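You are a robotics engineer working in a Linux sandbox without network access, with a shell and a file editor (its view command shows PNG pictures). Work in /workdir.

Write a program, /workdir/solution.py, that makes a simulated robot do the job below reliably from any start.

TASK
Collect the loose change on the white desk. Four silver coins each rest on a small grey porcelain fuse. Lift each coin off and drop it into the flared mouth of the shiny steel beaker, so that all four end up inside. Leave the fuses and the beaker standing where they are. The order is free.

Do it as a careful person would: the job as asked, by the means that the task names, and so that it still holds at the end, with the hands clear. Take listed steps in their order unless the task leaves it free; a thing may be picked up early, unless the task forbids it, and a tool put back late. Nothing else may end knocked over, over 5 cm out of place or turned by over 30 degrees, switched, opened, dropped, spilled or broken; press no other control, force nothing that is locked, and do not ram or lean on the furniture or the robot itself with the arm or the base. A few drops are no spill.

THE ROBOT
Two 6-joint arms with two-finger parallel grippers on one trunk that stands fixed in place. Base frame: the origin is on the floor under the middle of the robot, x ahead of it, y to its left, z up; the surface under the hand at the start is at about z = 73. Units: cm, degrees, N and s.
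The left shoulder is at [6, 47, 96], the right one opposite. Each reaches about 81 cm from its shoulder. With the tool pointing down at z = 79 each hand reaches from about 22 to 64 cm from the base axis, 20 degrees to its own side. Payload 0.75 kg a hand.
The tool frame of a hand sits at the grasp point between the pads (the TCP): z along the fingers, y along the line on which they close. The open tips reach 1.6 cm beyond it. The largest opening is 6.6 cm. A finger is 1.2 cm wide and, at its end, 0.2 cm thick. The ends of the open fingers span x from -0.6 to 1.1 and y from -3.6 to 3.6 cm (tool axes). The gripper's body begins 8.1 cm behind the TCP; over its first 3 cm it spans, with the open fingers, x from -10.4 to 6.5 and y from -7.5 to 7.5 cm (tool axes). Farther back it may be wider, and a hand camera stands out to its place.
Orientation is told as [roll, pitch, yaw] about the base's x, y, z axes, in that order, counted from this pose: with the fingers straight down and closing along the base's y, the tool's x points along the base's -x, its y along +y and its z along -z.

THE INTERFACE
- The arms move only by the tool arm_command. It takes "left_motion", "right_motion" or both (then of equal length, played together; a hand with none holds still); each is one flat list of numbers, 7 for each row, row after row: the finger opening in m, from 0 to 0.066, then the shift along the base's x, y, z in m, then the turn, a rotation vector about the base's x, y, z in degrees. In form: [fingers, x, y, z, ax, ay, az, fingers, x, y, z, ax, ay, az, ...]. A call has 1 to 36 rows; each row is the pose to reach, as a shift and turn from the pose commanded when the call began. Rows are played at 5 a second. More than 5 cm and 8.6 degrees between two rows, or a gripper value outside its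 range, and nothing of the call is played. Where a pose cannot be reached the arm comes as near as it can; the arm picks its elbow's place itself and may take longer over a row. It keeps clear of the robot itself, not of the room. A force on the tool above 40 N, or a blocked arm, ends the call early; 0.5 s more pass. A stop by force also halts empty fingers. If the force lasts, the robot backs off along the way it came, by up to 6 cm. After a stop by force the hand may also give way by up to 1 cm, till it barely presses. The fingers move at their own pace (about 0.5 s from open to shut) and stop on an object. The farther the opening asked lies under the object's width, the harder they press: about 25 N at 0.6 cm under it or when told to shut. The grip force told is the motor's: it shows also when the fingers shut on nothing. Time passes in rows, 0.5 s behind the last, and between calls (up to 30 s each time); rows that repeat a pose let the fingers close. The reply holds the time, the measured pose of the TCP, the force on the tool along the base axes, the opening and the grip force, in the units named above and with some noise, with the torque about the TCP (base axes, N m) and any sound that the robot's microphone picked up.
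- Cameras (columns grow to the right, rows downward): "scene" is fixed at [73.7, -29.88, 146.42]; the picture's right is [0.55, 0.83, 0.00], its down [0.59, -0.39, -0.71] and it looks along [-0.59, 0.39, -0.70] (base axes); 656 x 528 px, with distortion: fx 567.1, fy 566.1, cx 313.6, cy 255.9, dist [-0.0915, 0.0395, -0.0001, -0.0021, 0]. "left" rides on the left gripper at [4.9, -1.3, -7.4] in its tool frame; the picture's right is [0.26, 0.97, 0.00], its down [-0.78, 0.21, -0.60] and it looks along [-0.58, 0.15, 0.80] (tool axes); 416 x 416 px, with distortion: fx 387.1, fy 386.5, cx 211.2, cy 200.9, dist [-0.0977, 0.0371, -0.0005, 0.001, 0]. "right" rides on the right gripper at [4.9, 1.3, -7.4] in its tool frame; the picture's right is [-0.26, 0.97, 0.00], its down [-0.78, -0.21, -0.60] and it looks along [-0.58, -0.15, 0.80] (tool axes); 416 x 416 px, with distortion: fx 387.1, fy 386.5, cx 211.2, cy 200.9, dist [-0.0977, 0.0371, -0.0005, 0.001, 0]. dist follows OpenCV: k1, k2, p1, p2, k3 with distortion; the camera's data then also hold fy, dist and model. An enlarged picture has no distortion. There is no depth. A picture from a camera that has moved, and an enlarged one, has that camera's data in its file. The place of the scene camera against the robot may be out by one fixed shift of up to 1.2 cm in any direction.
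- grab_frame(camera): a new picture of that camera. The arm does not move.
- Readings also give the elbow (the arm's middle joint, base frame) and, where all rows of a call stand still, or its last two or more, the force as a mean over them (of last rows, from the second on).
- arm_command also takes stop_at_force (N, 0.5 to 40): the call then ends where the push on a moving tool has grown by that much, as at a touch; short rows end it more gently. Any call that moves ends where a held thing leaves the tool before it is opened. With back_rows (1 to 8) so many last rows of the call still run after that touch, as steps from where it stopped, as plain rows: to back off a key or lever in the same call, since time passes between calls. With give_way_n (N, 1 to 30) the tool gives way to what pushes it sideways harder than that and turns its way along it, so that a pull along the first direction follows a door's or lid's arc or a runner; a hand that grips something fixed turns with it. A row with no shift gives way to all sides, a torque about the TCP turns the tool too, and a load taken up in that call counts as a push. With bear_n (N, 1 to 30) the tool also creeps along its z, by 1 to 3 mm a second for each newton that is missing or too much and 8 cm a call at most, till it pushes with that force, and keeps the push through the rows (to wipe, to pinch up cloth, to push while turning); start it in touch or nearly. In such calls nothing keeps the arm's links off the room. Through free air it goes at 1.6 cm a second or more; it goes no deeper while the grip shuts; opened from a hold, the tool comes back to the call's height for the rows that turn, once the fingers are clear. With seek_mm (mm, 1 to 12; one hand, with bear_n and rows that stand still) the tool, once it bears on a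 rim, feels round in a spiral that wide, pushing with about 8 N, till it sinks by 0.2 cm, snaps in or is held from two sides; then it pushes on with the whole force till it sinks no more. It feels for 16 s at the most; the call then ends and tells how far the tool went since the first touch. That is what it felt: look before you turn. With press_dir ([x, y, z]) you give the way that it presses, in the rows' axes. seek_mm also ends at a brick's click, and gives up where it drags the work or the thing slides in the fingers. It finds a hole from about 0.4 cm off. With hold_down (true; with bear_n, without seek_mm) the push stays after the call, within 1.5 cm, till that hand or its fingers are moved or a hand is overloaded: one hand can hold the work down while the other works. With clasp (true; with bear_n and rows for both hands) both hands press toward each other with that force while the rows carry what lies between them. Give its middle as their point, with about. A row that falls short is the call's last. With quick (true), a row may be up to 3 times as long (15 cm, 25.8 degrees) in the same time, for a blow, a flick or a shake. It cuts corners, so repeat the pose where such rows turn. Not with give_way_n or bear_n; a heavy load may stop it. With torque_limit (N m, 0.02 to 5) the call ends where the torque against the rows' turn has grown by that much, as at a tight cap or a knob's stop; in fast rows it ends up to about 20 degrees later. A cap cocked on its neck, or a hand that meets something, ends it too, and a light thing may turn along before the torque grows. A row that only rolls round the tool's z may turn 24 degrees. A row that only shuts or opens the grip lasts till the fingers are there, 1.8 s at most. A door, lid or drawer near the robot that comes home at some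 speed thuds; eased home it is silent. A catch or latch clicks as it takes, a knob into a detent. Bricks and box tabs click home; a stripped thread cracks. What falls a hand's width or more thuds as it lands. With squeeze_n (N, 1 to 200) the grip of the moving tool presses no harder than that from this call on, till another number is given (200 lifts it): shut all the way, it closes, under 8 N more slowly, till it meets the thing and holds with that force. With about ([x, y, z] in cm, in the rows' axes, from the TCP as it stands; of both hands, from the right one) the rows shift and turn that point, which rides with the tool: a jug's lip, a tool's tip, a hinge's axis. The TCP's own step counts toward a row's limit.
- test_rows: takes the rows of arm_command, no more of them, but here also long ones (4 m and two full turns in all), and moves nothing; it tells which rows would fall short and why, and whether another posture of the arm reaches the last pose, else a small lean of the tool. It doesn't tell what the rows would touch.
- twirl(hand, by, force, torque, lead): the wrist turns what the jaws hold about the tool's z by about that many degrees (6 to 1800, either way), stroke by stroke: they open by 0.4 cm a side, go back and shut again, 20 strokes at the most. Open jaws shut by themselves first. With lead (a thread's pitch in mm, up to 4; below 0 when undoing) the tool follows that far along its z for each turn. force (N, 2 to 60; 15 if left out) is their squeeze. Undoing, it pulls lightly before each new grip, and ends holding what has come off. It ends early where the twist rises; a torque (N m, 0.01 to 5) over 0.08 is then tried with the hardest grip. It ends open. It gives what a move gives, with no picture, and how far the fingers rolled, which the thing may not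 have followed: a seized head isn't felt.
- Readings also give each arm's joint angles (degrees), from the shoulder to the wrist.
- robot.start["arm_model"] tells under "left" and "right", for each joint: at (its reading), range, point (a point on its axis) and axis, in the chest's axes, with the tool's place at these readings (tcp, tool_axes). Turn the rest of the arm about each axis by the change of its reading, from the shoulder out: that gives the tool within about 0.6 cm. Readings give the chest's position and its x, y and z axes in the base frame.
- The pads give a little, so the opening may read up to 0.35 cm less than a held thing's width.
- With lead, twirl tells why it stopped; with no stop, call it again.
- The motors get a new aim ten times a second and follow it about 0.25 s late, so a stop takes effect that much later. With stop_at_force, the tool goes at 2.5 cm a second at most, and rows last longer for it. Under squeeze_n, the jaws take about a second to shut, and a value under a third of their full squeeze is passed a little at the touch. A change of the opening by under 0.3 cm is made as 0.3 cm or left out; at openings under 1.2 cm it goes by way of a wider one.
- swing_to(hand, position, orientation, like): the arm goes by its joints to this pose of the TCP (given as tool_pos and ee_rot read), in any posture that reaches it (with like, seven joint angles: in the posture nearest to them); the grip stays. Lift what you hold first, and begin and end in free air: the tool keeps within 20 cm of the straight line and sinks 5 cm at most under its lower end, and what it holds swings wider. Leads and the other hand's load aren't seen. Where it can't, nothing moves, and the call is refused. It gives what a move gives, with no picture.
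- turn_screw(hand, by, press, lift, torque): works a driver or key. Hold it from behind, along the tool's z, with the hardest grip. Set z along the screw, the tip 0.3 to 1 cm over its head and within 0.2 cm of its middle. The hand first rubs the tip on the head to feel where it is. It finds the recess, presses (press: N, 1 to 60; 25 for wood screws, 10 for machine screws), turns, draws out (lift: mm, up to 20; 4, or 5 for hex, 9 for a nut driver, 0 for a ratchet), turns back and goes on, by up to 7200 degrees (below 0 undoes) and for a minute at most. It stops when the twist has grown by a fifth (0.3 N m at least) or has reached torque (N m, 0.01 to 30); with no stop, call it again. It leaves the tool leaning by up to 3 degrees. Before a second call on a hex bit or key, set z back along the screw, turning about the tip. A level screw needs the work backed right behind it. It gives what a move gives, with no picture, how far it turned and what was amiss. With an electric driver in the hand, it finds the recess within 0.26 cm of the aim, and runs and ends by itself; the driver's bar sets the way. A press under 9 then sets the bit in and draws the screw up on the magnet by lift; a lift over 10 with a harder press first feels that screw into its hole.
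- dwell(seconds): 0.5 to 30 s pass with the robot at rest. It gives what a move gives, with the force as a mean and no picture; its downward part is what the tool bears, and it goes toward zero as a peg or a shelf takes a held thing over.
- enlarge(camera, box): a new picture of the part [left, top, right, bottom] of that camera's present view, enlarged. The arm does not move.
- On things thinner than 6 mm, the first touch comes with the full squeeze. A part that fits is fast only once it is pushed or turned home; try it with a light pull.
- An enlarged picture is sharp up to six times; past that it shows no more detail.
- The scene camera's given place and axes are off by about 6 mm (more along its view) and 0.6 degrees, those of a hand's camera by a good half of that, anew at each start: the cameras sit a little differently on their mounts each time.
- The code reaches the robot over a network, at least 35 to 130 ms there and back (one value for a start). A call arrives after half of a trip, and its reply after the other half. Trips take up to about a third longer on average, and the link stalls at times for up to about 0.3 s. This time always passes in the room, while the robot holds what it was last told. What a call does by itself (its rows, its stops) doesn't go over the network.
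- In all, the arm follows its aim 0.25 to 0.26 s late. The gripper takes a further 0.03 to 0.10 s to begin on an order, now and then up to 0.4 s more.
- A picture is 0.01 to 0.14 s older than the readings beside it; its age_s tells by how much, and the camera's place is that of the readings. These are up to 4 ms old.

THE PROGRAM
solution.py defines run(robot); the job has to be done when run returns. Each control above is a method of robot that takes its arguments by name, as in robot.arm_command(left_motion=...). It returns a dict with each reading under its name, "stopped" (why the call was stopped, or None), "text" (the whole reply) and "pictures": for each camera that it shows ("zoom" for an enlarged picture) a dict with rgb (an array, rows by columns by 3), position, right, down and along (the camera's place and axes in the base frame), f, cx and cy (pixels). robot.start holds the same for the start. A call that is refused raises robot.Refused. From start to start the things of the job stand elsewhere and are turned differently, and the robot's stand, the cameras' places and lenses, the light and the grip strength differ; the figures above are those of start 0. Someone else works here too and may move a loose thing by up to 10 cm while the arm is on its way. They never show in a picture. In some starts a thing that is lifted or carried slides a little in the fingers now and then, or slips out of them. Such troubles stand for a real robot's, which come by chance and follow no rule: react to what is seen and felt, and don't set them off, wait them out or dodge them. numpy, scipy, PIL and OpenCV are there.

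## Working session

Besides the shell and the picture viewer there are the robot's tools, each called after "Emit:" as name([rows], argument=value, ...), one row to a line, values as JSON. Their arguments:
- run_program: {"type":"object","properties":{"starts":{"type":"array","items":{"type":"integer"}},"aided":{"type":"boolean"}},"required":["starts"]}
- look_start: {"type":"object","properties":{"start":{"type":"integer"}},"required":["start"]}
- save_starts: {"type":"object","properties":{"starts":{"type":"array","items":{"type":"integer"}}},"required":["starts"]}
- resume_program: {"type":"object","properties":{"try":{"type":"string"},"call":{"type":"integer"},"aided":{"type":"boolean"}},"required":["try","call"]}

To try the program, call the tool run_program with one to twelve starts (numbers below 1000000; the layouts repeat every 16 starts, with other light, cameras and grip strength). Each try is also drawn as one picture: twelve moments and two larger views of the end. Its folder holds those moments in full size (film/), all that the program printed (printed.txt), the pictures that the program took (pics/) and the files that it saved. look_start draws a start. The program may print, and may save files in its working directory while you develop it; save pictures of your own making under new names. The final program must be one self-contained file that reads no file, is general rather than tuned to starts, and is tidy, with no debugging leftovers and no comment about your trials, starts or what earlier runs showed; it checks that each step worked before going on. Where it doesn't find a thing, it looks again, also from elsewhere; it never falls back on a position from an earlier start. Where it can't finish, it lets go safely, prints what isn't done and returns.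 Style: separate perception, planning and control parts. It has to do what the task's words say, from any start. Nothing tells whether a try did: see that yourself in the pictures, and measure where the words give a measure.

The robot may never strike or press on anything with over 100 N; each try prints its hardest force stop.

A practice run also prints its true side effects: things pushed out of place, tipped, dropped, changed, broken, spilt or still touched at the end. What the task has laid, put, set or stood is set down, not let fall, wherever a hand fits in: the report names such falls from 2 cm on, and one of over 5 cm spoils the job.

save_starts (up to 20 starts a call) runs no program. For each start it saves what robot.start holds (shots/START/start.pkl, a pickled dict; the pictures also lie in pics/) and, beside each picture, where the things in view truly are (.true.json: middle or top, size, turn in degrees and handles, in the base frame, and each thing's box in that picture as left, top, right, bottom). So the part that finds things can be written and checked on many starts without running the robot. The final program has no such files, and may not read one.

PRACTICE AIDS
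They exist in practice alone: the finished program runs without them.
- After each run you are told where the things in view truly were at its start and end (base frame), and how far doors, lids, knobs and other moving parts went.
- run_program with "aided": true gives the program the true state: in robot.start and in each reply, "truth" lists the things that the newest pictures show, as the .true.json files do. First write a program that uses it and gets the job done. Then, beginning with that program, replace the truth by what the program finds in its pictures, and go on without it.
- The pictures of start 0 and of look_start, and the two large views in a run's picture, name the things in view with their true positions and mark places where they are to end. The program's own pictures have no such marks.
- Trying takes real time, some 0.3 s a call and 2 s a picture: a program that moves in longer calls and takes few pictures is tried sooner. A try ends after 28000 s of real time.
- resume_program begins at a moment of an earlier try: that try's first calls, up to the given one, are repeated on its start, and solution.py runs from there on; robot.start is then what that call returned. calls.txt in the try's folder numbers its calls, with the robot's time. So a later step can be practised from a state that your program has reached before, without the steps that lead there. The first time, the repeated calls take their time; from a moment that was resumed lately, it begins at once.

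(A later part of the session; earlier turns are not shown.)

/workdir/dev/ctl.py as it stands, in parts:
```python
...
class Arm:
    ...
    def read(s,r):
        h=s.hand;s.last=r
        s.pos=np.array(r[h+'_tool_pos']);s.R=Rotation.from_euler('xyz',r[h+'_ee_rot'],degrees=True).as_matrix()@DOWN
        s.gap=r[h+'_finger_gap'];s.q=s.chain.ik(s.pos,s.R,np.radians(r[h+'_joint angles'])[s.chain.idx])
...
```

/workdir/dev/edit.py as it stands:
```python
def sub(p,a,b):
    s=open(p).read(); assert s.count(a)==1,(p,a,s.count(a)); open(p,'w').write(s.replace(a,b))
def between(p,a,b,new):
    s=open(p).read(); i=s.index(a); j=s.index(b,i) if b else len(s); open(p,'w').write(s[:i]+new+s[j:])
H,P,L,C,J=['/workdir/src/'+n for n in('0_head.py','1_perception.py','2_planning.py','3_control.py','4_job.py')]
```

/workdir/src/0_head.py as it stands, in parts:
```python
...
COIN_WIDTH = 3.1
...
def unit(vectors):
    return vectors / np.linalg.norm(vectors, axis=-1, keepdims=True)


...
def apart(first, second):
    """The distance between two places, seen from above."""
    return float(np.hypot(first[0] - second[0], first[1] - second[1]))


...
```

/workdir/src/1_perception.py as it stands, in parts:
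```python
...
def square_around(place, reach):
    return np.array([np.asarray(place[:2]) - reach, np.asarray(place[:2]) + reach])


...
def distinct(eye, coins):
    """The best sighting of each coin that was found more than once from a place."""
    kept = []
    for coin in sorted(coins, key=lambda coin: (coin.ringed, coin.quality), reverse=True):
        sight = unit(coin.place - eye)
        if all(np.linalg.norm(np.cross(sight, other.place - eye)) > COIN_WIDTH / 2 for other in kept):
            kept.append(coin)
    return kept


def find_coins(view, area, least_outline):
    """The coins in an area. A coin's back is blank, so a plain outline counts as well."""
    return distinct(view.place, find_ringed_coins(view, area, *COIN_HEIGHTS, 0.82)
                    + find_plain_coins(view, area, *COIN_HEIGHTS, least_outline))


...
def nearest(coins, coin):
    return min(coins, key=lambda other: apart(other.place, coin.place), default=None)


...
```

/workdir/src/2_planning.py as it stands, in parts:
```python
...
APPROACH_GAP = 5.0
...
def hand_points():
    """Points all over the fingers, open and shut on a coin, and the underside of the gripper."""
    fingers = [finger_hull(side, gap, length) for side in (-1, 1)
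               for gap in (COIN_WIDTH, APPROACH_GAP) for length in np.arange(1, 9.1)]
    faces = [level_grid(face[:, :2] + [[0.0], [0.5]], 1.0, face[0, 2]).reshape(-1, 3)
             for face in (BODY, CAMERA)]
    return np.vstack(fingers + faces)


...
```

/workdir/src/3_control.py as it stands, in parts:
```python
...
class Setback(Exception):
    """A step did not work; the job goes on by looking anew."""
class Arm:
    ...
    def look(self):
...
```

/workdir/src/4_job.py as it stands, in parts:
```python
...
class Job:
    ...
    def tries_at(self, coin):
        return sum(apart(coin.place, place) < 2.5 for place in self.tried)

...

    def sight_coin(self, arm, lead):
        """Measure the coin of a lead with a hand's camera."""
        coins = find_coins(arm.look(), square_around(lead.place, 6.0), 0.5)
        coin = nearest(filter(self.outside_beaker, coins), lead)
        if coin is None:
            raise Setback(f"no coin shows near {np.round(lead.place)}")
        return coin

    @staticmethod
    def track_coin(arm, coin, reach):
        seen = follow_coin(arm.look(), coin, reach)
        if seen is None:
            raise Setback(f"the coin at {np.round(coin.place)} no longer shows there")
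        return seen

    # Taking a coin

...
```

Emit:
run_program(starts=[33,37,112,115,121,125])

```text
start 33: the program ran to its end; ended at 240 s after 158 calls; force stops 0; side effects: none; picture: runs/013_start33/film.png
truly, at the start (base frame, cm): coin middle [44.0, -23.0, 77.4], turned -90.0 degrees; steel beaker middle [31.2, -5.2, 78.5], turned -54.0 degrees; coin middle [38.0, -15.0, 77.4], turned -90.0 degrees; coin middle [38.0, 9.0, 77.4], turned -90.0 degrees; coin middle [44.0, 17.0, 77.4], turned -90.0 degrees; porcelain fuse middle [38.0, 9.0, 75.1], turned -90.0 degrees; porcelain fuse middle [38.0, -15.0, 75.1], turned -90.0 degrees; porcelain fuse middle [44.0, 17.0, 75.1], turned -90.0 degrees; porcelain fuse middle [44.0, -23.0, 75.1], turned -90.0 degrees; keyboard fn key middle [53.5, 9.9, 74.3], slid to -0.0 (shut 0.0, open 0.3); keyboard alt key middle [53.6, 7.0, 74.3], slid to -0.0 (shut 0.0, open 0.3); keyboard ctrl key middle [53.4, 12.8, 74.3], slid to -0.0 (shut 0.0, open 0.3); keyboard space key middle [53.8, -0.6, 74.3], slid to -0.0 (shut 0.0, open 0.3); keyboard y key middle [55.6, 8.5, 74.3], slid to -0.0 (shut 0.0, open 0.3); keyboard x key middle [55.7, 6.6, 74.3], slid to -0.0 (shut 0.0, open 0.3); keyboard shift key middle [55.5, 11.9, 74.3], slid to -0.0 (shut 0.0, open 0.3)
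truly, at the end (base frame, cm): coin middle [31.6, -6.0, 73.9], turned 18.0 degrees; steel beaker middle [31.2, -5.2, 78.5], turned -54.0 degrees; coin middle [30.7, -5.3, 73.5], turned -74.0 degrees; coin middle [31.3, -4.8, 73.7], turned 79.0 degrees; coin middle [31.0, -5.1, 74.2], turned 131.0 degrees; document folder middle [40.0, -54.8, 74.7], turned -88.0 degrees; document folder middle [40.0, -54.8, 74.0], turned -90.0 degrees; document folder middle [40.0, -54.8, 73.3], turned -91.0 degrees; sticky note pad middle [50.0, -55.0, 75.5], turned -65.0 degrees; porcelain fuse middle [44.0, -23.0, 75.1], turned -90.0 degrees; computer mouse middle [54.0, -29.0, 74.9], turned -10.0 degrees; porcelain fuse middle [44.0, 17.0, 75.1], turned -90.0 degrees; ballpoint pen middle [56.0, 31.0, 73.5], turned -10.0 degrees; porcelain fuse middle [38.0, -15.0, 75.1], turned -90.0 degrees; highlighter middle [60.0, -36.5, 73.9], turned -85.0 degrees; lid middle [68.0, -38.5, 83.3], turned -90.0 degrees
truly, parts that move: keyboard fn key slides from 0 (shut) to 3 (open) mm: -0 at the start, -0 to -0 on the way, -0 at the end; keyboard alt key slides from 0 (shut) to 3 (open) mm: -0 at the start, -0 to -0 on the way, -0 at the end; keyboard ctrl key slides from 0 (shut) to 3 (open) mm: -0 at the start, -0 to -0 on the way, -0 at the end; keyboard space key slides from 0 (shut) to 3 (open) mm: -0 at the start, -0 to -0 on the way, -0 at the end; keyboard y key slides from 0 (shut) to 3 (open) mm: -0 at the start, -0 to -0 on the way, -0 at the end; keyboard x key slides from 0 (shut) to 3 (open) mm: -0 at the start, -0 to -0 on the way, -0 at the end; keyboard shift key slides from 0 (shut) to 3 (open) mm: -0 at the start, -0 to -0 on the way, -0 at the end; stapler arm turns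 from 0 (shut) to 9 (open) degrees: -0 at the start, -0 to -0 on the way, -0 at the end
Trying anew: FAULT dropped at [ 36.5 -12.8  88.6].
FAULT mouth [27.23  0.66 84.  ]
Trying anew: FAULT dropped at [38.6  7.2 88.6].
Done: the coins are in the beaker.

start 37: the program ran to its end; ended at 832 s after 573 calls; force stops 0; side effects: none; picture: runs/013_start37/film.png
truly, at the start (base frame, cm): coin middle [39.0, -18.0, 77.4], turned -90.0 degrees; steel beaker middle [30.6, 2.9, 78.5], turned -49.0 degrees; coin middle [33.0, -10.0, 77.4], turned -90.0 degrees; coin middle [33.0, 14.0, 77.4], turned -90.0 degrees; coin middle [39.0, 22.0, 77.4], turned -90.0 degrees; porcelain fuse middle [33.0, -10.0, 75.1], turned -90.0 degrees; porcelain fuse middle [39.0, -18.0, 75.1], turned -90.0 degrees; porcelain fuse middle [33.0, 14.0, 75.1], turned -90.0 degrees; porcelain fuse middle [39.0, 22.0, 75.1], turned -90.0 degrees; keyboard right key middle [49.2, -7.6, 74.3], slid to -0.0 (shut 0.0, open 0.3); computer mouse middle [49.0, -24.0, 74.9], turned -10.0 degrees; keyboard left key middle [49.1, -3.8, 74.3], slid to -0.0 (shut 0.0, open 0.3); keyboard down key middle [51.3, -7.5, 74.3], slid to -0.0 (shut 0.0, open 0.3); keyboard fn key middle [48.4, 14.9, 74.3], slid to -0.0 (shut 0.0, open 0.3); keyboard alt key middle [48.6, 12.0, 74.3], slid to -0.0 (shut 0.0, open 0.3); keyboard ctrl key middle [48.3, 17.8, 74.3], slid to -0.0 (shut 0.0, open 0.3)
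truly, at the end (base frame, cm): coin middle [31.2, 3.2, 73.9], turned 24.0 degrees; steel beaker middle [30.6, 2.9, 78.5], turned -49.0 degrees; coin middle [34.3, 11.6, 73.1], turned -89.0 degrees; document folder middle [35.0, -49.8, 74.7], turned -88.0 degrees; document folder middle [35.0, -49.8, 74.0], turned -89.0 degrees; document folder middle [35.0, -49.8, 73.3], turned -91.0 degrees; sticky note pad middle [45.0, -50.0, 75.5], turned -65.0 degrees; porcelain fuse middle [39.0, 22.0, 75.1], turned -90.0 degrees; porcelain fuse middle [39.0, -18.0, 75.1], turned -90.0 degrees; computer mouse middle [49.0, -24.0, 74.9], turned -10.0 degrees; lid middle [63.0, -33.5, 83.3], turned -90.0 degrees; highlighter middle [55.0, -31.5, 73.9], turned -85.0 degrees; pencil middle [64.9, -37.8, 81.9], turned 94.0 degrees; porcelain fuse middle [33.0, 14.0, 75.1], turned -90.0 degrees; highlighter middle [65.0, -41.3, 79.1], turned -90.0 degrees; keyboard ctrl key middle [48.3, 17.8, 74.3], slid to -0.0 (shut 0.0, open 0.3)
truly, parts that move: keyboard right key slides from 0 (shut) to 3 (open) mm: -0 at the start, -0 to -0 on the way, -0 at the end; keyboard left key slides from 0 (shut) to 3 (open) mm: -0 at the start, -0 to -0 on the way, -0 at the end; keyboard down key slides from 0 (shut) to 3 (open) mm: -0 at the start, -0 to -0 on the way, -0 at the end; keyboard fn key slides from 0 (shut) to 3 (open) mm: -0 at the start, -0 to -0 on the way, -0 at the end; keyboard alt key slides from 0 (shut) to 3 (open) mm: -0 at the start, -0 to -0 on the way, -0 at the end; keyboard ctrl key slides from 0 (shut) to 3 (open) mm: -0 at the start, -0 to -0 on the way, -0 at the end; keyboard y key slides from 0 (shut) to 3 (open) mm: -0 at the start, -0 to -0 on the way, -0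 at the end; keyboard shift key slides from 0 (shut) to 3 (open) mm: -0 at the start, -0 to -0 on the way, -0 at the end
Trying anew: FAULT dropped at [ 37.3 -12.9  88.6].
FAULT mouth [38.33  5.97 84.  ]
Trying anew: FAULT dropped at [34.5 11.4 88.6].
Trying anew: no arm can take the coin at [34. 11. 73.] to the beaker.
Trying anew: no arm can take the coin at [34. 11. 73.] to the beaker.
Trying anew: no arm can take the coin at [34. 11. 73.] to the beaker.
Trying anew: no arm can take the coin at [34. 11. 73.] to the beaker.
Trying anew: no arm can take the coin at [34. 11. 73.] to the beaker.
Not done: only 3 of the 4 coins are known to be in the beaker.

start 112: the program ran to its end; ended at 235 s after 156 calls; force stops 0; side effects: none; picture: runs/013_start112/film.png
truly, at the start (base frame, cm): coin middle [39.0, -18.0, 77.4], turned -90.0 degrees; steel beaker middle [32.4, 3.7, 78.5], turned -88.0 degrees; coin middle [33.0, -10.0, 77.4], turned -90.0 degrees; coin middle [33.0, 14.0, 77.4], turned -90.0 degrees; coin middle [39.0, 22.0, 77.4], turned -90.0 degrees; porcelain fuse middle [33.0, -10.0, 75.1], turned -90.0 degrees; porcelain fuse middle [39.0, -18.0, 75.1], turned -90.0 degrees; porcelain fuse middle [33.0, 14.0, 75.1], turned -90.0 degrees; porcelain fuse middle [39.0, 22.0, 75.1], turned -90.0 degrees; keyboard right key middle [49.2, -7.6, 74.3], slid to -0.0 (shut 0.0, open 0.3); keyboard left key middle [49.1, -3.8, 74.3], slid to -0.0 (shut 0.0, open 0.3); keyboard down key middle [51.3, -7.6, 74.3], slid to -0.0 (shut 0.0, open 0.3); keyboard up key middle [51.2, -3.7, 74.3], slid to -0.0 (shut 0.0, open 0.3); keyboard space key middle [48.8, 4.4, 74.3], slid to -0.0 (shut 0.0, open 0.3); keyboard ctrl key middle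 [48.4, 17.8, 74.3], slid to -0.0 (shut 0.0, open 0.3); keyboard dot key middle [51.1, -0.4, 74.3], slid to -0.0 (shut 0.0, open 0.3)
truly, at the end (base frame, cm): coin middle [32.0, 3.0, 73.9], turned 169.0 degrees; steel beaker middle [32.4, 3.7, 78.5], turned -88.0 degrees; coin middle [32.7, 3.0, 73.5], turned 92.0 degrees; coin middle [31.8, 3.3, 73.7], turned -70.0 degrees; coin middle [32.5, 4.6, 74.1], turned 129.0 degrees; document folder middle [35.0, -49.8, 74.7], turned -88.0 degrees; document folder middle [35.0, -49.8, 74.0], turned -90.0 degrees; document folder middle [35.0, -49.8, 73.3], turned -91.0 degrees; stapler arm middle [49.1, 46.9, 77.1], turned to -0.0 degrees (shut 0.0, open 9.0); sticky note pad middle [45.0, -50.0, 75.5], turned -65.0 degrees; stapler middle [49.0, 47.0, 74.6], turned -30.0 degrees; porcelain fuse middle [39.0, 22.0, 75.1], turned -90.0 degrees; ballpoint pen middle [51.0, 36.0, 73.5], turned -10.0 degrees; porcelain fuse middle [39.0, -18.0, 75.1], turned -90.0 degrees; computer mouse middle [49.0, -24.0, 74.9], turned -10.0 degrees; lid middle [63.0, -33.5, 83.3], turned -90.0 degrees
truly, parts that move: keyboard right key slides from 0 (shut) to 3 (open) mm: -0 at the start, -0 to -0 on the way, -0 at the end; keyboard left key slides from 0 (shut) to 3 (open) mm: -0 at the start, -0 to -0 on the way, -0 at the end; keyboard down key slides from 0 (shut) to 3 (open) mm: -0 at the start, -0 to -0 on the way, -0 at the end; keyboard up key slides from 0 (shut) to 3 (open) mm: -0 at the start, -0 to -0 on the way, -0 at the end; keyboard space key slides from 0 (shut) to 3 (open) mm: -0 at the start, -0 to -0 on the way, -0 at the end; keyboard ctrl key slides from 0 (shut) to 3 (open) mm: -0 at the start, -0 to -0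 on the way, -0 at the end; keyboard dot key slides from 0 (shut) to 3 (open) mm: -0 at the start, -0 to -0 on the way, -0 at the end; stapler arm turns from 0 (shut) to 9 (open) degrees: -0 at the start, -0 to -0 on the way, -0 at the end
Trying anew: FAULT dropped at [36.1 -8.2 88.6].
FAULT mouth [29.02  2.42 84.  ]
Trying anew: FAULT dropped at [37.6 16.9 88.6].
Done: the coins are in the beaker.

start 115: the program ran to its end; ended at 270 s after 176 calls; force stops 0; side effects: none; picture: runs/013_start115/film.png
truly, at the start (base frame, cm): coin middle [44.0, -18.0, 77.4], turned -90.0 degrees; steel beaker middle [33.1, -0.6, 78.5], turned -43.0 degrees; coin middle [38.0, -10.0, 77.4], turned -90.0 degrees; coin middle [38.0, 14.0, 77.4], turned -90.0 degrees; coin middle [44.0, 22.0, 77.4], turned -90.0 degrees; porcelain fuse middle [38.0, -10.0, 75.1], turned -90.0 degrees; porcelain fuse middle [38.0, 14.0, 75.1], turned -90.0 degrees; porcelain fuse middle [44.0, -18.0, 75.1], turned -90.0 degrees; porcelain fuse middle [44.0, 22.0, 75.1], turned -90.0 degrees; keyboard right key middle [54.2, -7.6, 74.3], slid to -0.0 (shut 0.0, open 0.3); keyboard fn key middle [53.5, 14.9, 74.3], slid to -0.0 (shut 0.0, open 0.3); keyboard left key middle [54.1, -3.8, 74.3], slid to -0.0 (shut 0.0, open 0.3); keyboard ctrl key middle [53.4, 17.8, 74.3], slid to -0.0 (shut 0.0, open 0.3); keyboard alt key middle [53.6, 12.0, 74.3], slid to -0.0 (shut 0.0, open 0.3); keyboard down key middle [56.3, -7.6, 74.3], slid to -0.0 (shut 0.0, open 0.3); keyboard up key middle [56.2, -3.7, 74.3], slid to -0.0 (shut 0.0, open 0.3)
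truly, at the end (base frame, cm): coin middle [33.2, -1.5, 73.9], turned -30.0 degrees; steel beaker middle [33.1, -0.6, 78.5], turned -43.0 degrees; coin middle [33.2, -0.8, 73.5], turned -130.0 degrees; coin middle [33.4, -0.4, 73.7], turned -107.0 degrees; coin middle [33.5, 0.2, 74.1], turned -166.0 degrees; document folder middle [40.0, -49.8, 74.7], turned -88.0 degrees; document folder middle [40.0, -49.8, 74.0], turned -90.0 degrees; document folder middle [40.0, -49.8, 73.3], turned -91.0 degrees; sticky note pad middle [50.0, -50.0, 75.5], turned -65.0 degrees; porcelain fuse middle [44.0, 22.0, 75.1], turned -90.0 degrees; ballpoint pen middle [56.0, 36.0, 73.5], turned -10.0 degrees; porcelain fuse middle [44.0, -18.0, 75.1], turned -90.0 degrees; porcelain fuse middle [37.9, 14.0, 75.1], turned -91.0 degrees; computer mouse middle [54.0, -24.0, 74.9], turned -10.0 degrees; highlighter middle [60.0, -31.5, 73.9], turned -85.0 degrees; lid middle [68.0, -33.5, 83.3], turned -90.0 degrees
truly, parts that move: keyboard right key slides from 0 (shut) to 3 (open) mm: -0 at the start, -0 to -0 on the way, -0 at the end; keyboard fn key slides from 0 (shut) to 3 (open) mm: -0 at the start, -0 to -0 on the way, -0 at the end; keyboard left key slides from 0 (shut) to 3 (open) mm: -0 at the start, -0 to -0 on the way, -0 at the end; keyboard ctrl key slides from 0 (shut) to 3 (open) mm: -0 at the start, -0 to -0 on the way, -0 at the end; keyboard alt key slides from 0 (shut) to 3 (open) mm: -0 at the start, -0 to -0 on the way, -0 at the end; keyboard down key slides from 0 (shut) to 3 (open) mm: -0 at the start, -0 to -0 on the way, -0 at the end; keyboard up key slides from 0 (shut) to 3 (open) mm: -0 at the start, -0 to -0 on the way, -0 at the end; keyboard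 y key slides from 0 (shut) to 3 (open) mm: -0 at the start, -0 to -0 on the way, -0 at the end
Trying anew: FAULT dropped at [ 40.6 -12.4  88.6].
FAULT mouth [40.59  2.65 84.  ]
Trying anew: FAULT dropped at [40.7 14.9 88.6].
Done: the coins are in the beaker.

start 121: the program ran to its end; ended at 302 s after 209 calls; force stops 0; side effects: none; picture: runs/013_start121/film.png
truly, at the start (base frame, cm): coin middle [49.0, -18.0, 77.4], turned -90.0 degrees; steel beaker middle [39.2, 1.5, 78.5], turned -64.0 degrees; coin middle [43.0, -10.0, 77.4], turned -90.0 degrees; coin middle [43.0, 14.0, 77.4], turned -90.0 degrees; coin middle [49.0, 22.0, 77.4], turned -90.0 degrees; porcelain fuse middle [43.0, 14.0, 75.1], turned -90.0 degrees; porcelain fuse middle [43.0, -10.0, 75.1], turned -90.0 degrees; porcelain fuse middle [49.0, -18.0, 75.1], turned -90.0 degrees; porcelain fuse middle [49.0, 22.0, 75.1], turned -90.0 degrees; keyboard alt key middle [58.6, 12.0, 74.3], slid to -0.0 (shut 0.0, open 0.3); keyboard fn key middle [58.4, 14.9, 74.3], slid to -0.0 (shut 0.0, open 0.3); keyboard ctrl key middle [58.3, 17.8, 74.3], slid to -0.0 (shut 0.0, open 0.3); keyboard right key middle [59.2, -7.6, 74.3], slid to -0.0 (shut 0.0, open 0.3); keyboard space key middle [58.8, 4.4, 74.3], slid to -0.0 (shut 0.0, open 0.3); keyboard y key middle [60.6, 13.6, 74.3], slid to -0.0 (shut 0.0, open 0.3); keyboard x key middle [60.7, 11.6, 74.3], slid to -0.0 (shut 0.0, open 0.3)
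truly, at the end (base frame, cm): coin middle [39.0, 1.7, 74.2], turned 12.0 degrees; steel beaker middle [39.3, 1.5, 78.5], turned -64.0 degrees; coin middle [39.0, 1.4, 73.5], turned -89.0 degrees; coin middle [39.9, 1.2, 73.7], turned -48.0 degrees; coin middle [38.4, 2.0, 73.9], turned -32.0 degrees; document folder middle [45.0, -49.8, 74.7], turned -88.0 degrees; document folder middle [45.0, -49.8, 74.0], turned -89.0 degrees; document folder middle [45.0, -49.8, 73.3], turned -91.0 degrees; sticky note pad middle [55.0, -50.0, 75.5], turned -65.0 degrees; porcelain fuse middle [49.0, 22.0, 75.1], turned -90.0 degrees; porcelain fuse middle [49.0, -18.0, 75.1], turned -90.0 degrees; porcelain fuse middle [43.0, 14.0, 75.1], turned -90.0 degrees; computer mouse middle [59.0, -24.0, 74.9], turned -10.0 degrees
truly, parts that move: keyboard alt key slides from 0 (shut) to 3 (open) mm: -0 at the start, -0 to -0 on the way, -0 at the end; keyboard fn key slides from 0 (shut) to 3 (open) mm: -0 at the start, -0 to -0 on the way, -0 at the end; keyboard ctrl key slides from 0 (shut) to 3 (open) mm: -0 at the start, -0 to -0 on the way, -0 at the end; keyboard right key slides from 0 (shut) to 3 (open) mm: -0 at the start, -0 to -0 on the way, -0 at the end; keyboard space key slides from 0 (shut) to 3 (open) mm: -0 at the start, -0 to -0 on the way, -0 at the end; keyboard y key slides from 0 (shut) to 3 (open) mm: -0 at the start, -0 to -0 on the way, -0 at the end; keyboard x key slides from 0 (shut) to 3 (open) mm: -0 at the start, -0 to -0 on the way, -0 at the end; stapler arm turns from 0 (shut) to 9 (open) degrees: -0 at the start, -0 to -0 on the way, -0 at the end
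Trying anew: FAULT dropped at [ 47.  -13.7  88.6].
FAULT mouth [45.65  5.95 84.  ]
Trying anew: FAULT dropped at [43.7 10.3 88.6].
Trying anew: the right arm stopped: stopped in row 5 (right hand): the held thing left the tool; the commanded pose is now the measured one.
Done: the coins are in the beaker.

start 125: the program ran to its end; ended at 261 s after 160 calls; force stops 0; side effects: none; picture: runs/013_start125/film.png
truly, at the start (base frame, cm): coin middle [44.0, -18.0, 77.4], turned -90.0 degrees; steel beaker middle [32.0, 4.9, 78.5], turned -37.0 degrees; coin middle [38.0, -10.0, 77.4], turned -90.0 degrees; coin middle [38.0, 14.0, 77.4], turned -90.0 degrees; coin middle [44.0, 22.0, 77.4], turned -90.0 degrees; porcelain fuse middle [38.0, 14.0, 75.1], turned -90.0 degrees; porcelain fuse middle [44.0, 22.0, 75.1], turned -90.0 degrees; porcelain fuse middle [38.0, -10.0, 75.1], turned -90.0 degrees; keyboard ctrl key middle [53.4, 17.8, 74.3], slid to -0.0 (shut 0.0, open 0.3); keyboard fn key middle [53.5, 14.9, 74.3], slid to -0.0 (shut 0.0, open 0.3); keyboard alt key middle [53.6, 12.0, 74.3], slid to -0.0 (shut 0.0, open 0.3); keyboard shift key middle [55.5, 16.9, 74.3], slid to -0.0 (shut 0.0, open 0.3); keyboard y key middle [55.6, 13.5, 74.3], slid to -0.0 (shut 0.0, open 0.3); keyboard caps key middle [57.6, 17.5, 74.3], slid to -0.0 (shut 0.0, open 0.3); keyboard x key middle [55.7, 11.6, 74.3], slid to -0.0 (shut 0.0, open 0.3); keyboard a key middle [57.7, 14.6, 74.3], slid to -0.0 (shut 0.0, open 0.3)
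truly, at the end (base frame, cm): coin middle [31.7, 4.3, 73.9], turned -65.0 degrees; steel beaker middle [32.0, 4.9, 78.5], turned -37.0 degrees; coin middle [31.4, 4.5, 73.5], turned -57.0 degrees; coin middle [32.1, 4.9, 73.7], turned -115.0 degrees; coin middle [32.6, 5.4, 74.2], turned -29.0 degrees; document folder middle [40.0, -49.8, 74.7], turned -88.0 degrees; document folder middle [40.0, -49.8, 74.0], turned -90.0 degrees; document folder middle [40.0, -49.8, 73.3], turned -91.0 degrees; sticky note pad middle [50.0, -50.0, 75.5], turned -65.0 degrees; stapler arm middle [54.1, 46.9, 77.1], turned to -0.0 degrees (shut 0.0, open 9.0); porcelain fuse middle [44.0, 22.0, 75.1], turned -90.0 degrees; stapler middle [54.0, 47.0, 74.6], turned -30.0 degrees; ballpoint pen middle [56.0, 36.0, 73.5], turned -10.0 degrees; porcelain fuse middle [44.0, -18.0, 75.1], turned -90.0 degrees; porcelain fuse middle [38.0, 14.0, 75.1], turned -90.0 degrees; computer mouse middle [54.0, -24.0, 74.9], turned -10.0 degrees
truly, parts that move: keyboard ctrl key slides from 0 (shut) to 3 (open) mm: -0 at the start, -0 to -0 on the way, -0 at the end; keyboard fn key slides from 0 (shut) to 3 (open) mm: -0 at the start, -0 to -0 on the way, -0 at the end; keyboard alt key slides from 0 (shut) to 3 (open) mm: -0 at the start, -0 to -0 on the way, -0 at the end; keyboard shift key slides from 0 (shut) to 3 (open) mm: -0 at the start, -0 to -0 on the way, -0 at the end; keyboard y key slides from 0 (shut) to 3 (open) mm: -0 at the start, -0 to -0 on the way, -0 at the end; keyboard caps key slides from 0 (shut) to 3 (open) mm: -0 at the start, -0 to -0 on the way, -0 at the end; keyboard x key slides from 0 (shut) to 3 (open) mm: -0 at the start, -0 to -0 on the way, -0 at the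 end; keyboard a key slides from 0 (shut) to 3 (open) mm: -0 at the start, -0 to -0 on the way, -0 at the end
Trying anew: FAULT dropped at [ 40.7 -10.6  88.6].
FAULT mouth [32.52  1.82 84.  ]
Trying anew: FAULT dropped at [41.8 18.4 88.6].
Done: the coins are in the beaker.
```

```bash
cd /workdir && cp -r src dev/src_v3 && grep -H 'LOWGRIP lean\|PINCH.*True' runs/013*/trace.txt | cut -c10-150; grep -v 'find_coins $' runs/013_start121/trace.txt | grep -B9 -A1 '>> .*left the tool' | cut -c1-160; python3 - <<'EOF'
exec(open('/workdir/dev/edit.py').read())
sub(L,'''    """Points all over the fingers, open and shut on a coin, and the underside of the gripper."""''','''    """Points all over the fingers, open and nearly shut, and the underside of the gripper."""''')
sub(L,'for gap in (COIN_WIDTH, APPROACH_GAP)','for gap in (COIN_WIDTH + 0.6, APPROACH_GAP)')
EOF
python3 dev/cover.py | grep -o 'NONE([^)]*)\|^0\.[0-9]*$' | tr '\n' ' '
```

```text
start112/trace.txt:    LOWGRIP lean 25.0 roll -0.2 miss(ahead,side,up) [ 0.04  0.09 -0.02] q 1.0
start112/trace.txt:    LOWGRIP lean -0.0 roll -0.6 miss(ahead,side,up) [0.16 0.13 0.04] q 1.0
start115/trace.txt:    LOWGRIP lean -10.0 roll -0.2 miss(ahead,side,up) [] q []
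start115/trace.txt:    LOWGRIP lean -10.0 roll -0.1 miss(ahead,side,up) [-0.11  0.09  0.01] q 0.78125
start121/trace.txt:    LOWGRIP lean -0.0 roll 0.3 miss(ahead,side,up) [ 0.06 -0.15 -0.02] q 1.0
start121/trace.txt:    PINCH left swing -40 lean 20.0 blind True cost 27.6
start121/trace.txt:    LOWGRIP lean 20.0 roll 0.6 miss(ahead,side,up) [] q []
start121/trace.txt:    LOWGRIP lean 1.0 roll 0.7 miss(ahead,side,up) [-0.17 -0.3   0.02] q 1.0
start125/trace.txt:    LOWGRIP lean -0.0 roll 0.4 miss(ahead,side,up) [ 0.14 -0.06  0.02] q 0.953125
start125/trace.txt:    LOWGRIP lean 0.0 roll 0.4 miss(ahead,side,up) [ 0.03 -0.14 -0.  ] q 1.0
start33/trace.txt:    LOWGRIP lean -15.0 roll -0.1 miss(ahead,side,up) [ 0.03 -0.06 -0.02] q 1.0
start33/trace.txt:    LOWGRIP lean 5.0 roll -0.1 miss(ahead,side,up) [-0.09 -0.13  0.03] q 1.0
start37/trace.txt:    LOWGRIP lean 0.0 roll 0.5 miss(ahead,side,up) [ 0.13 -0.17  0.01] q 1.0
    follow_coin [ 46.92 -13.9   73.41][-0.3  0.1] q1.00
130 t=178.8 r 4 o=5.0 [47.28, -14.02, 74.83] [0.4, 4.3, -43.3] gap 5.0 grip 0.0 F [-12.0, -10.4, 5.6] 
131 grab_frame {'camera': 'right'}
    LOWGRIP lean -0.0 roll 0.3 miss(ahead,side,up) [ 0.06 -0.15 -0.02] q 1.0
132 t=181.8 r 6 o=0.0 [47.33, -13.92, 74.78] [0.4, 4.1, -43.2] gap 2.96 grip 12.1 F [-13.4, -11.6, 4.5] 
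    LOWGRIP gap 2.96
133 t=183.9 r 8 o=0.0 [47.08, -14.14, 75.62] [-0.8, 4.3, -43.2] gap 2.96 grip 12.4 F [-3.6, -1.8, -8.9] 
134 t=186.1 r 8 o=0.0 [47.2, -14.06, 88.62] [-0.7, 4.6, -42.1] gap 2.96 grip 12.5 F [-2.6, -1.6, -9.5] 
135 t=188.0 r 19 o=0.0 [45.67, -11.89, 88.93] [1.3, 4.5, -25.7] gap 0.46 grip 0.1 F [-6.6, -4.7, -1.9] stopped in row 5 (right hand): the held thing left the to
>> Trying anew: the right arm stopped: stopped in row 5 (right hand): the held thing left the tool; the commanded pose is now the measured one.
136 t=191.6 r 14 o=6.6 [31.4, -43.08, 103.68] [6.8, -0.2, 7.8] gap 6.57 grip 0.0 F [13.9, 2.9, 3.5] 
NONE(b9.4 f2.4) NONE(b6.2 f2.7) NONE(b4.9 f4.5) NONE(b5.0 f3.9) NONE(b5.8 f4.8) NONE(b7.1 f2.6) NONE(b5.0 f9.1) NONE(b8.9 f2.4) NONE(b10.8 f2.7) NONE(b11.5 f2.8) NONE(b5.8 f2.7) NONE(b5.1 f3.0) NONE(b6.0 f2.6) NONE(b8.2 f2.5) NONE(b7.9 f4.0) 0.90625 
```

```bash
cd /workdir && python3 - <<'EOF'
exec(open('/workdir/dev/edit.py').read())
between(J,'    def sight_coin(','    @staticmethod','''    def sight_coin(self, arm, lead):
        """Measure the coin of a lead with a hand's camera, and take note of new ones beside it."""
        coins = find_coins(arm.look(), square_around(lead.place, 6.0), 0.5)
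        coins = list(filter(self.outside_beaker, coins))
        coin = nearest(coins, lead)
        if coin is None:
            raise Setback(f"no coin shows near {np.round(lead.place)}")
        self.leads += [other for other in coins
                       if other is not coin and other.ringed and not self.tries_at(other)
                       and all(apart(other.place, known.place) > 3 for known in self.leads)]
        return coin

''')
sub(P,'''        sight = unit(coin.place - eye)
        if all(np.linalg.norm(np.cross(sight, other.place - eye)) > COIN_WIDTH / 2 for other in kept):
''','''        off_line = (np.cross(unit(coin.place - eye), other.place - eye) for other in kept)
        if all(np.linalg.norm(off) > COIN_WIDTH / 2 for off in off_line):
''')
EOF
cat src/4_job.py; sed -n '/^def pinch_point/,$p' src/2_planning.py
```

```text
# --------------------------------------------------------------------------------------- job

SWERVES = (0, 45, -45, 90, -90)     # each new try at a coin comes from another side
MOST_SETBACKS = 16


class Job:
    """Takes the coins to the beaker one by one, and looks anew whenever a step fails."""

    def __init__(self, robot):
        self.robot = robot
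        self.arms = [Arm(robot, hand) for hand in ("right", "left")]
        self.mouth = None
        self.leads = []         # coins that were sighted and are still to be taken
        self.tried = []         # where a coin was tried for in vain
        self.fuses = []         # the tops of the fuses whose coins were taken
        self.origin = None      # the pose in which the held coin was taken
        self.delivered = 0

    # Searching

    def scene_view(self):
        return View(self.robot.grab_frame(camera="scene")["pictures"]["scene"])

    def make_way(self, arm=None):
        for other in self.arms:
            if other is not arm:
                other.rest()

    def survey(self, arm, targets):
        """Views by an arm's camera, from high over each of some places."""
        self.make_way(arm)
        for target in targets:
            pose = plan_look(arm.chain, arm.mount, target, SURVEY_Z)
            if pose:
                arm.travel(pose)
                yield arm.look()

    def coin_views(self):
        """Views of the desk and their cameras; the hands help to look while coins are missing."""
        self.make_way()
        yield "scene", self.scene_view()
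        for arm in self.arms if self.delivered < COIN_COUNT else []:
            for view in self.survey(arm, survey_targets(arm.chain, DESK_Z)):
                yield arm.hand, view

    def tries_at(self, coin):
        return sum(apart(coin.place, place) < 2.5 for place in self.tried)

    def outside_beaker(self, coin):
        return self.mouth is None or apart(coin.place, self.mouth) > BEAKER_RADIUS

    def search_coins(self):
        """The coins outside the beaker, as the first view that shows any has them."""
        for camera, view in self.coin_views():
            coins = []
            for box in zoom_boxes(view, WORK_AREA, 3.0 if camera == "scene" else 1.8):
                zoom = self.robot.enlarge(camera=camera, box=box)["pictures"]["zoom"]
                coins += find_coins(View(zoom), WORK_AREA, 0.6)
            coins = [coin for coin in distinct(view.place, coins)
                     if self.outside_beaker(coin) and self.tries_at(coin) < len(SWERVES)]
            if coins:
                return sorted(coins, key=lambda coin: coin.place[1])
        return []

    def beaker_guesses(self, arm):
        """Where the beaker may stand, by the quickest ways of finding out first."""
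        targets = survey_targets(arm.chain, RIM_Z)
        if self.mouth is not None:
            yield self.mouth
            targets = sorted(targets + [self.mouth], key=lambda target: apart(target, self.mouth))
        yield find_mouth(self.scene_view(), SHARED_AREA)
        for view in self.survey(arm, targets):
            yield find_mouth(view, SHARED_AREA)
        self.make_way()
        yield find_mouth(self.scene_view(), SHARED_AREA)

    def sight_beaker(self, arm):
        """Measure the beaker's mouth wherever it stands by now, from close by if within reach."""
        self.make_way(arm)
        for guess in self.beaker_guesses(arm):
            if guess is None:
                continue
            for z in (SIGHTING_Z, SIGHTING_Z + 4.0):
                pose = plan_look(arm.chain, arm.mount, guess, z)
                mouth = guess
                if pose:
                    arm.travel(pose)
                    mouth = confirm_mouth(arm.look(), guess)
                if mouth is not None:
                    self.mouth = mouth
                    return
        raise Setback("the beaker is nowhere to be seen")

    def watch_beaker(self):
        """Take note if the scene camera shows the beaker in a new place."""
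        area = SHARED_AREA if self.mouth is None else square_around(self.mouth, 13.0)
        mouth = find_mouth(self.scene_view(), area)
        if mouth is not None and (self.mouth is None or apart(mouth, self.mouth) > 2.5):
            self.mouth = mouth

    def sight_coin(self, arm, lead):
        """Measure the coin of a lead with a hand's camera, and take note of new ones beside it."""
        coins = find_coins(arm.look(), square_around(lead.place, 6.0), 0.5)
        coins = list(filter(self.outside_beaker, coins))
        coin = nearest(coins, lead)
        if coin is None:
            raise Setback(f"no coin shows near {np.round(lead.place)}")
        self.leads += [other for other in coins
                       if other is not coin and other.ringed and not self.tries_at(other)
                       and all(apart(other.place, known.place) > 3 for known in self.leads)]
        return coin

    @staticmethod
    def track_coin(arm, coin, reach):
        seen = follow_coin(arm.look(), coin, reach)
        if seen is None:
            raise Setback(f"the coin at {np.round(coin.place)} no longer shows there")
        return seen

    # Taking a coin

    def obstacles_round(self, coin):
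        """The beaker and the fuses, but for the one that is plainly seen to bear this coin."""
        stands = ([Obstacle(top, FUSE_RADIUS) for top in self.fuses]
                  + [Obstacle(lead.place, COIN_WIDTH / 2) for lead in self.leads if on_fuse(lead)])
        if coin.ringed and on_fuse(coin):
            stands = [stand for stand in stands if apart(stand.top, coin.place) > COIN_WIDTH / 2]
        return stands + [Obstacle(self.mouth, BEAKER_RADIUS + 0.2)]

    def pinch_for(self, arm, coin, swerve):
        return plan_pinch(arm.chain, arm.mount, coin, self.obstacles_round(coin), swerve)

    def choose_arm(self, coin, swerve):
        """The arm that takes a coin most easily and also reaches the beaker, and its pinch."""
        options = [(arm, self.pinch_for(arm, coin, swerve)) for arm in self.arms
                   if plan_drop(arm.chain, self.mouth)]
        options = [(arm, pinch) for arm, pinch in options if pinch]
        if not options:
            raise Setback(f"no arm can take the coin at {np.round(coin.place)} to the beaker")
        return min(options, key=lambda option: option[1].cost)

    def approach(self, lead, swerve):
        """Bring open fingers close over a coin; gives the arm, the coin as seen and the pinch."""
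        arm, pinch = self.choose_arm(lead, swerve)
        self.make_way(arm)
        arm.travel(plan_look(arm.chain, arm.mount, lead.place, TRAVEL_Z, pinch.swing,
                             self.obstacles_round(lead)), WIDE_OPEN)
        coin = arm.level_by(self.sight_coin(arm, lead))
        self.watch_beaker()
        pinch = self.pinch_for(arm, coin, swerve)
        if pinch is None:
            raise Setback(f"no room to pinch the coin at {np.round(coin.place)}")
        place = pinch_place(coin, pinch) + pinch.peek
        arm.move(at_height(place, TRAVEL_Z), pinch.axes, APPROACH_GAP)
        arm.move(place, pinch.axes, speed=10.0)
        coin = arm.level_by(self.track_coin(arm, coin, 1.2))
        if arm.mount is arm.given_mount:
            raise Setback(f"the {arm.hand} fingertips do not show clearly")
        return arm, coin, pinch

    def settle(self, arm, coin, pinch, height):
        """Bring the fingers to a height over their place at a coin; gives the coin as last seen."""
        arm.move(pinch_place(coin, pinch) + height * UP, pinch.axes, speed=5.0)
        for tolerance in (0.1, 0.1, 0.1, 0.15, 0.2, 0.25):
            if not pinch.blind:
                coin = self.track_coin(arm, coin, 0.6)
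            miss = middle_of(coin) + height * UP - arm.place - arm.axes @ pinch.point
            if abs(miss[2]) > 0.4 or np.linalg.norm(miss[:2]) > 0.8:
                arm.move(arm.place + miss, arm.axes, speed=4.0)
            elif np.linalg.norm(miss[:2]) > tolerance:
                arm.nudge(miss)
            else:
                return coin
        raise Setback("the fingers do not settle round the coin")

    def pick(self, lead):
        tries = self.tries_at(lead)
        self.tried.append(lead.place)
        arm, coin, pinch = self.approach(lead, SWERVES[tries % len(SWERVES)])
        if pinch.blind:
            self.settle(arm, coin, pinch, pinch.peek[2])
        coin = self.settle(arm, coin, pinch, 0.0 if on_fuse(coin) else HOVER)
        if not on_fuse(coin):
            arm.move(pinch_place(coin, pinch) - plan_sink(coin, tries) * UP, pinch.axes, speed=3.0)
        self.origin = (arm.place, arm.axes)
        arm.grip(pinch.point)
        if not arm.holds_coin():
            arm.release(APPROACH_GAP)
            raise Setback("the fingers did not close on the coin")
        if on_fuse(coin):
            self.fuses.append(coin.place)
        arm.move(arm.place + 1.5 * UP, arm.axes, speed=4.0)
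        arm.rise()
        if not arm.holds_coin():
            raise Setback("the coin slipped out as it was lifted")

    # Letting it go

    def deliver(self, arm):
        self.sight_beaker(arm)
        pose = plan_drop(arm.chain, self.mouth)
        if pose is None:
            self.put_back(arm)
            raise Setback(f"the beaker is out of the {arm.hand} arm's reach")
        arm.move(at_height(pose[0], TRAVEL_Z), pose[1], speed=10.0)
        arm.move(*pose, speed=6.0)
        mouth = confirm_mouth(arm.look(), self.mouth)
        if mouth is None or apart(mouth, arm.place + arm.axes @ arm.held_at) > 1.3:
            raise Setback("the beaker is not right under the coin")
        if not arm.holds_coin():
            raise Setback("the coin slipped out on its way")
        arm.release(RELEASE_GAP)
        self.delivered += 1

    def put_back(self, arm):
        """Set a held coin down where it was taken."""
        place, axes = self.origin
        arm.travel((at_height(place, TRAVEL_Z), axes))
        arm.move(place + 2.0 * UP, axes, speed=8.0)
        arm.move(place, axes, speed=3.0)
        arm.release(APPROACH_GAP)

    # The whole

    def carrier(self):
        return next((arm for arm in self.arms if arm.holds_coin()), None)

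    def step(self):
        """Do the next thing; False once no coin is left to be found."""
        if self.carrier():
            self.deliver(self.carrier())
        elif not self.leads:
            self.leads = self.search_coins()
            return bool(self.leads)
        elif self.mouth is None:
            self.watch_beaker()
            right, left = self.arms
            self.sight_beaker(left if self.mouth is not None and self.mouth[1] > 0 else right)
        else:
            self.pick(self.leads.pop(0))
        return True

    def clear_hands(self):
        for _ in range(3):
            try:
                if self.carrier():
                    self.put_back(self.carrier())
                self.make_way()
                return
            except Setback as setback:
                print(f"While clearing the hands, {setback}.")

    def run(self):
        setbacks, working = 0, True
        while working and setbacks < MOST_SETBACKS:
            try:
                working = self.step()
            except Setback as setback:
                setbacks += 1
                print(f"Trying anew: {setback}.")
        self.clear_hands()
        if self.delivered >= COIN_COUNT:
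            print("Done: the coins are in the beaker.")
        else:
            print(f"Not done: only {self.delivered} of the {COIN_COUNT} coins are known to be "
                  "in the beaker.")


def run(robot):
    Job(robot).run()
def pinch_point(coin, lean):
    """A coin with a free edge is taken well between the pads, any other with their lowest part."""
    if on_fuse(coin):
        return PINCH
    corner, inward = (TIP_NEAR, 1.0) if lean >= 0 else (TIP_FAR, -1.0)
    along = np.clip(3.5 / max(abs(lean), 1.0), 0.1, 0.5)
    return corner + attitude(0.0, lean).T @ [inward * along, 0.0, COIN_THICKNESS / 2]


def pinch_place(coin, pinch):
    return middle_of(coin) - pinch.axes @ pinch.point


def plan_peek(hand, eye, axes, target, obstacles):
    """A shift up and aside that lets a hand see a target which is hidden from its eye, or None."""
    back = unit(at_height(axes[:, 0], 0.0))
    for aside in (3.0, -3.0, 5.0, -5.0):
        shift = (FUSE_HEIGHT + 1.2) * UP + aside * axes[:, 1] + 2.0 * back
        if min(sight_clearance(eye + shift, target, obstacles),
               clearance(hand + shift, obstacles)) > 0.8:
            return shift
    return None


def plan_pinch(chain, mount, coin, obstacles, swerve):
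    """The best way to pinch a coin by its edge from above, or None.

    The hand is best turned by swerve degrees from facing away from its shoulder.
    """
    points, middle, options = hand_points(), middle_of(coin), []
    for lean, swing in product(range(-25, 41, 5), range(-140, 141, 10)):
        axes, point = attitude(chain.bearing(middle) + swing, lean), pinch_point(coin, lean)
        hand, eye = middle + (points - point) @ axes.T, middle + axes @ (mount.place - point)
        room = clearance(hand, obstacles)
        if room < 0.4:
            continue
        blind = sight_clearance(eye, middle, obstacles) < 0.5
        peek = plan_peek(hand, eye, axes, middle, obstacles) if blind else 3.0 * UP
        if peek is not None:
            askew = max(0.0, abs(axes[:, 1] @ coin.normal) - 0.08)
            cost = (abs(swing - swerve) / 30 + max(lean, -1.5 * lean) / 4 + 6 * blind
                    + 8 * max(0.0, 1.6 - room) + 30 * askew)
            options.append(Pinch(axes, swing, point, peek, blind, cost))
    for pinch in sorted(options, key=lambda option: option.cost):
        place = pinch_place(coin, pinch)
        stops = (place, at_height(place, TRAVEL_Z), at_height(place + pinch.peek, TRAVEL_Z))
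        if all(chain.reaches(stop, pinch.axes) for stop in stops):
            return pinch._replace(cost=pinch.cost + chain.stretch(place, pinch.axes) / 5)
    return None


def plan_sink(coin, tries):
    """How far the fingertips aim below what a fallen coin lies on; only the desk is pressed."""
    return (0.3 if coin.place[2] < DESK_Z + 0.8 else 0.0) + 0.1 * tries


def plan_drop(chain, mouth):
    """The most upright pose that holds a coin just over the beaker's mouth, or None."""
    for lean in range(0, 56, 2):
        axes = attitude(chain.bearing(mouth), lean)
        place = at_height(mouth, DROP_Z) - axes @ PINCH
        if chain.reaches(place, axes) and chain.reaches(at_height(place, TRAVEL_Z), axes):
            return place, axes
    return None


def plan_look(chain, mount, target, z, swerve=0.0, obstacles=()):
    """A pose at height z from which the hand's camera sees a target, or None.

    A leaning hand looks past its fingertips, as they would hide most of what it sees edgewise.
    """
    options = []
    for lean, swing in product(range(0, 46, 5), range(-120, 121, 20)):
        axes = attitude(chain.bearing(target) + swing, lean)
        sighted = PINCH + [0.055 * lean, 0.0, 0.0]
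        ray, offset = axes @ (sighted - mount.place), axes @ sighted
        place = target - offset - ray * (target[2] - z - offset[2]) / ray[2]
        sight = sight_clearance(place + axes @ mount.place, target, obstacles)
        cost = abs(swing - swerve) / 30 + lean / 8 + 5 * max(0.0, 1.5 - sight)
        options.append((cost, place, axes))
    options.sort(key=lambda option: option[0])
    return next(((place, axes) for _, place, axes in options if chain.reaches(place, axes)), None)


def survey_targets(chain, z):
    """Places at height z that a hand looks at to search its side of the desk."""
    side = np.sign(chain.shoulder[1])
    return [np.array([x, side * y, z])
            for x, y in ((42, 28), (38, 14), (36, 0), (50, 4), (52, 20), (28, 14), (40, -14))]


def plan_rest(chain):
    """A pose off to the arm's own side."""
    place = chain.shoulder * [1, 0.92, 1] + [25.0, 0.0, 6.0]
    return place, attitude(chain.bearing(place))
```

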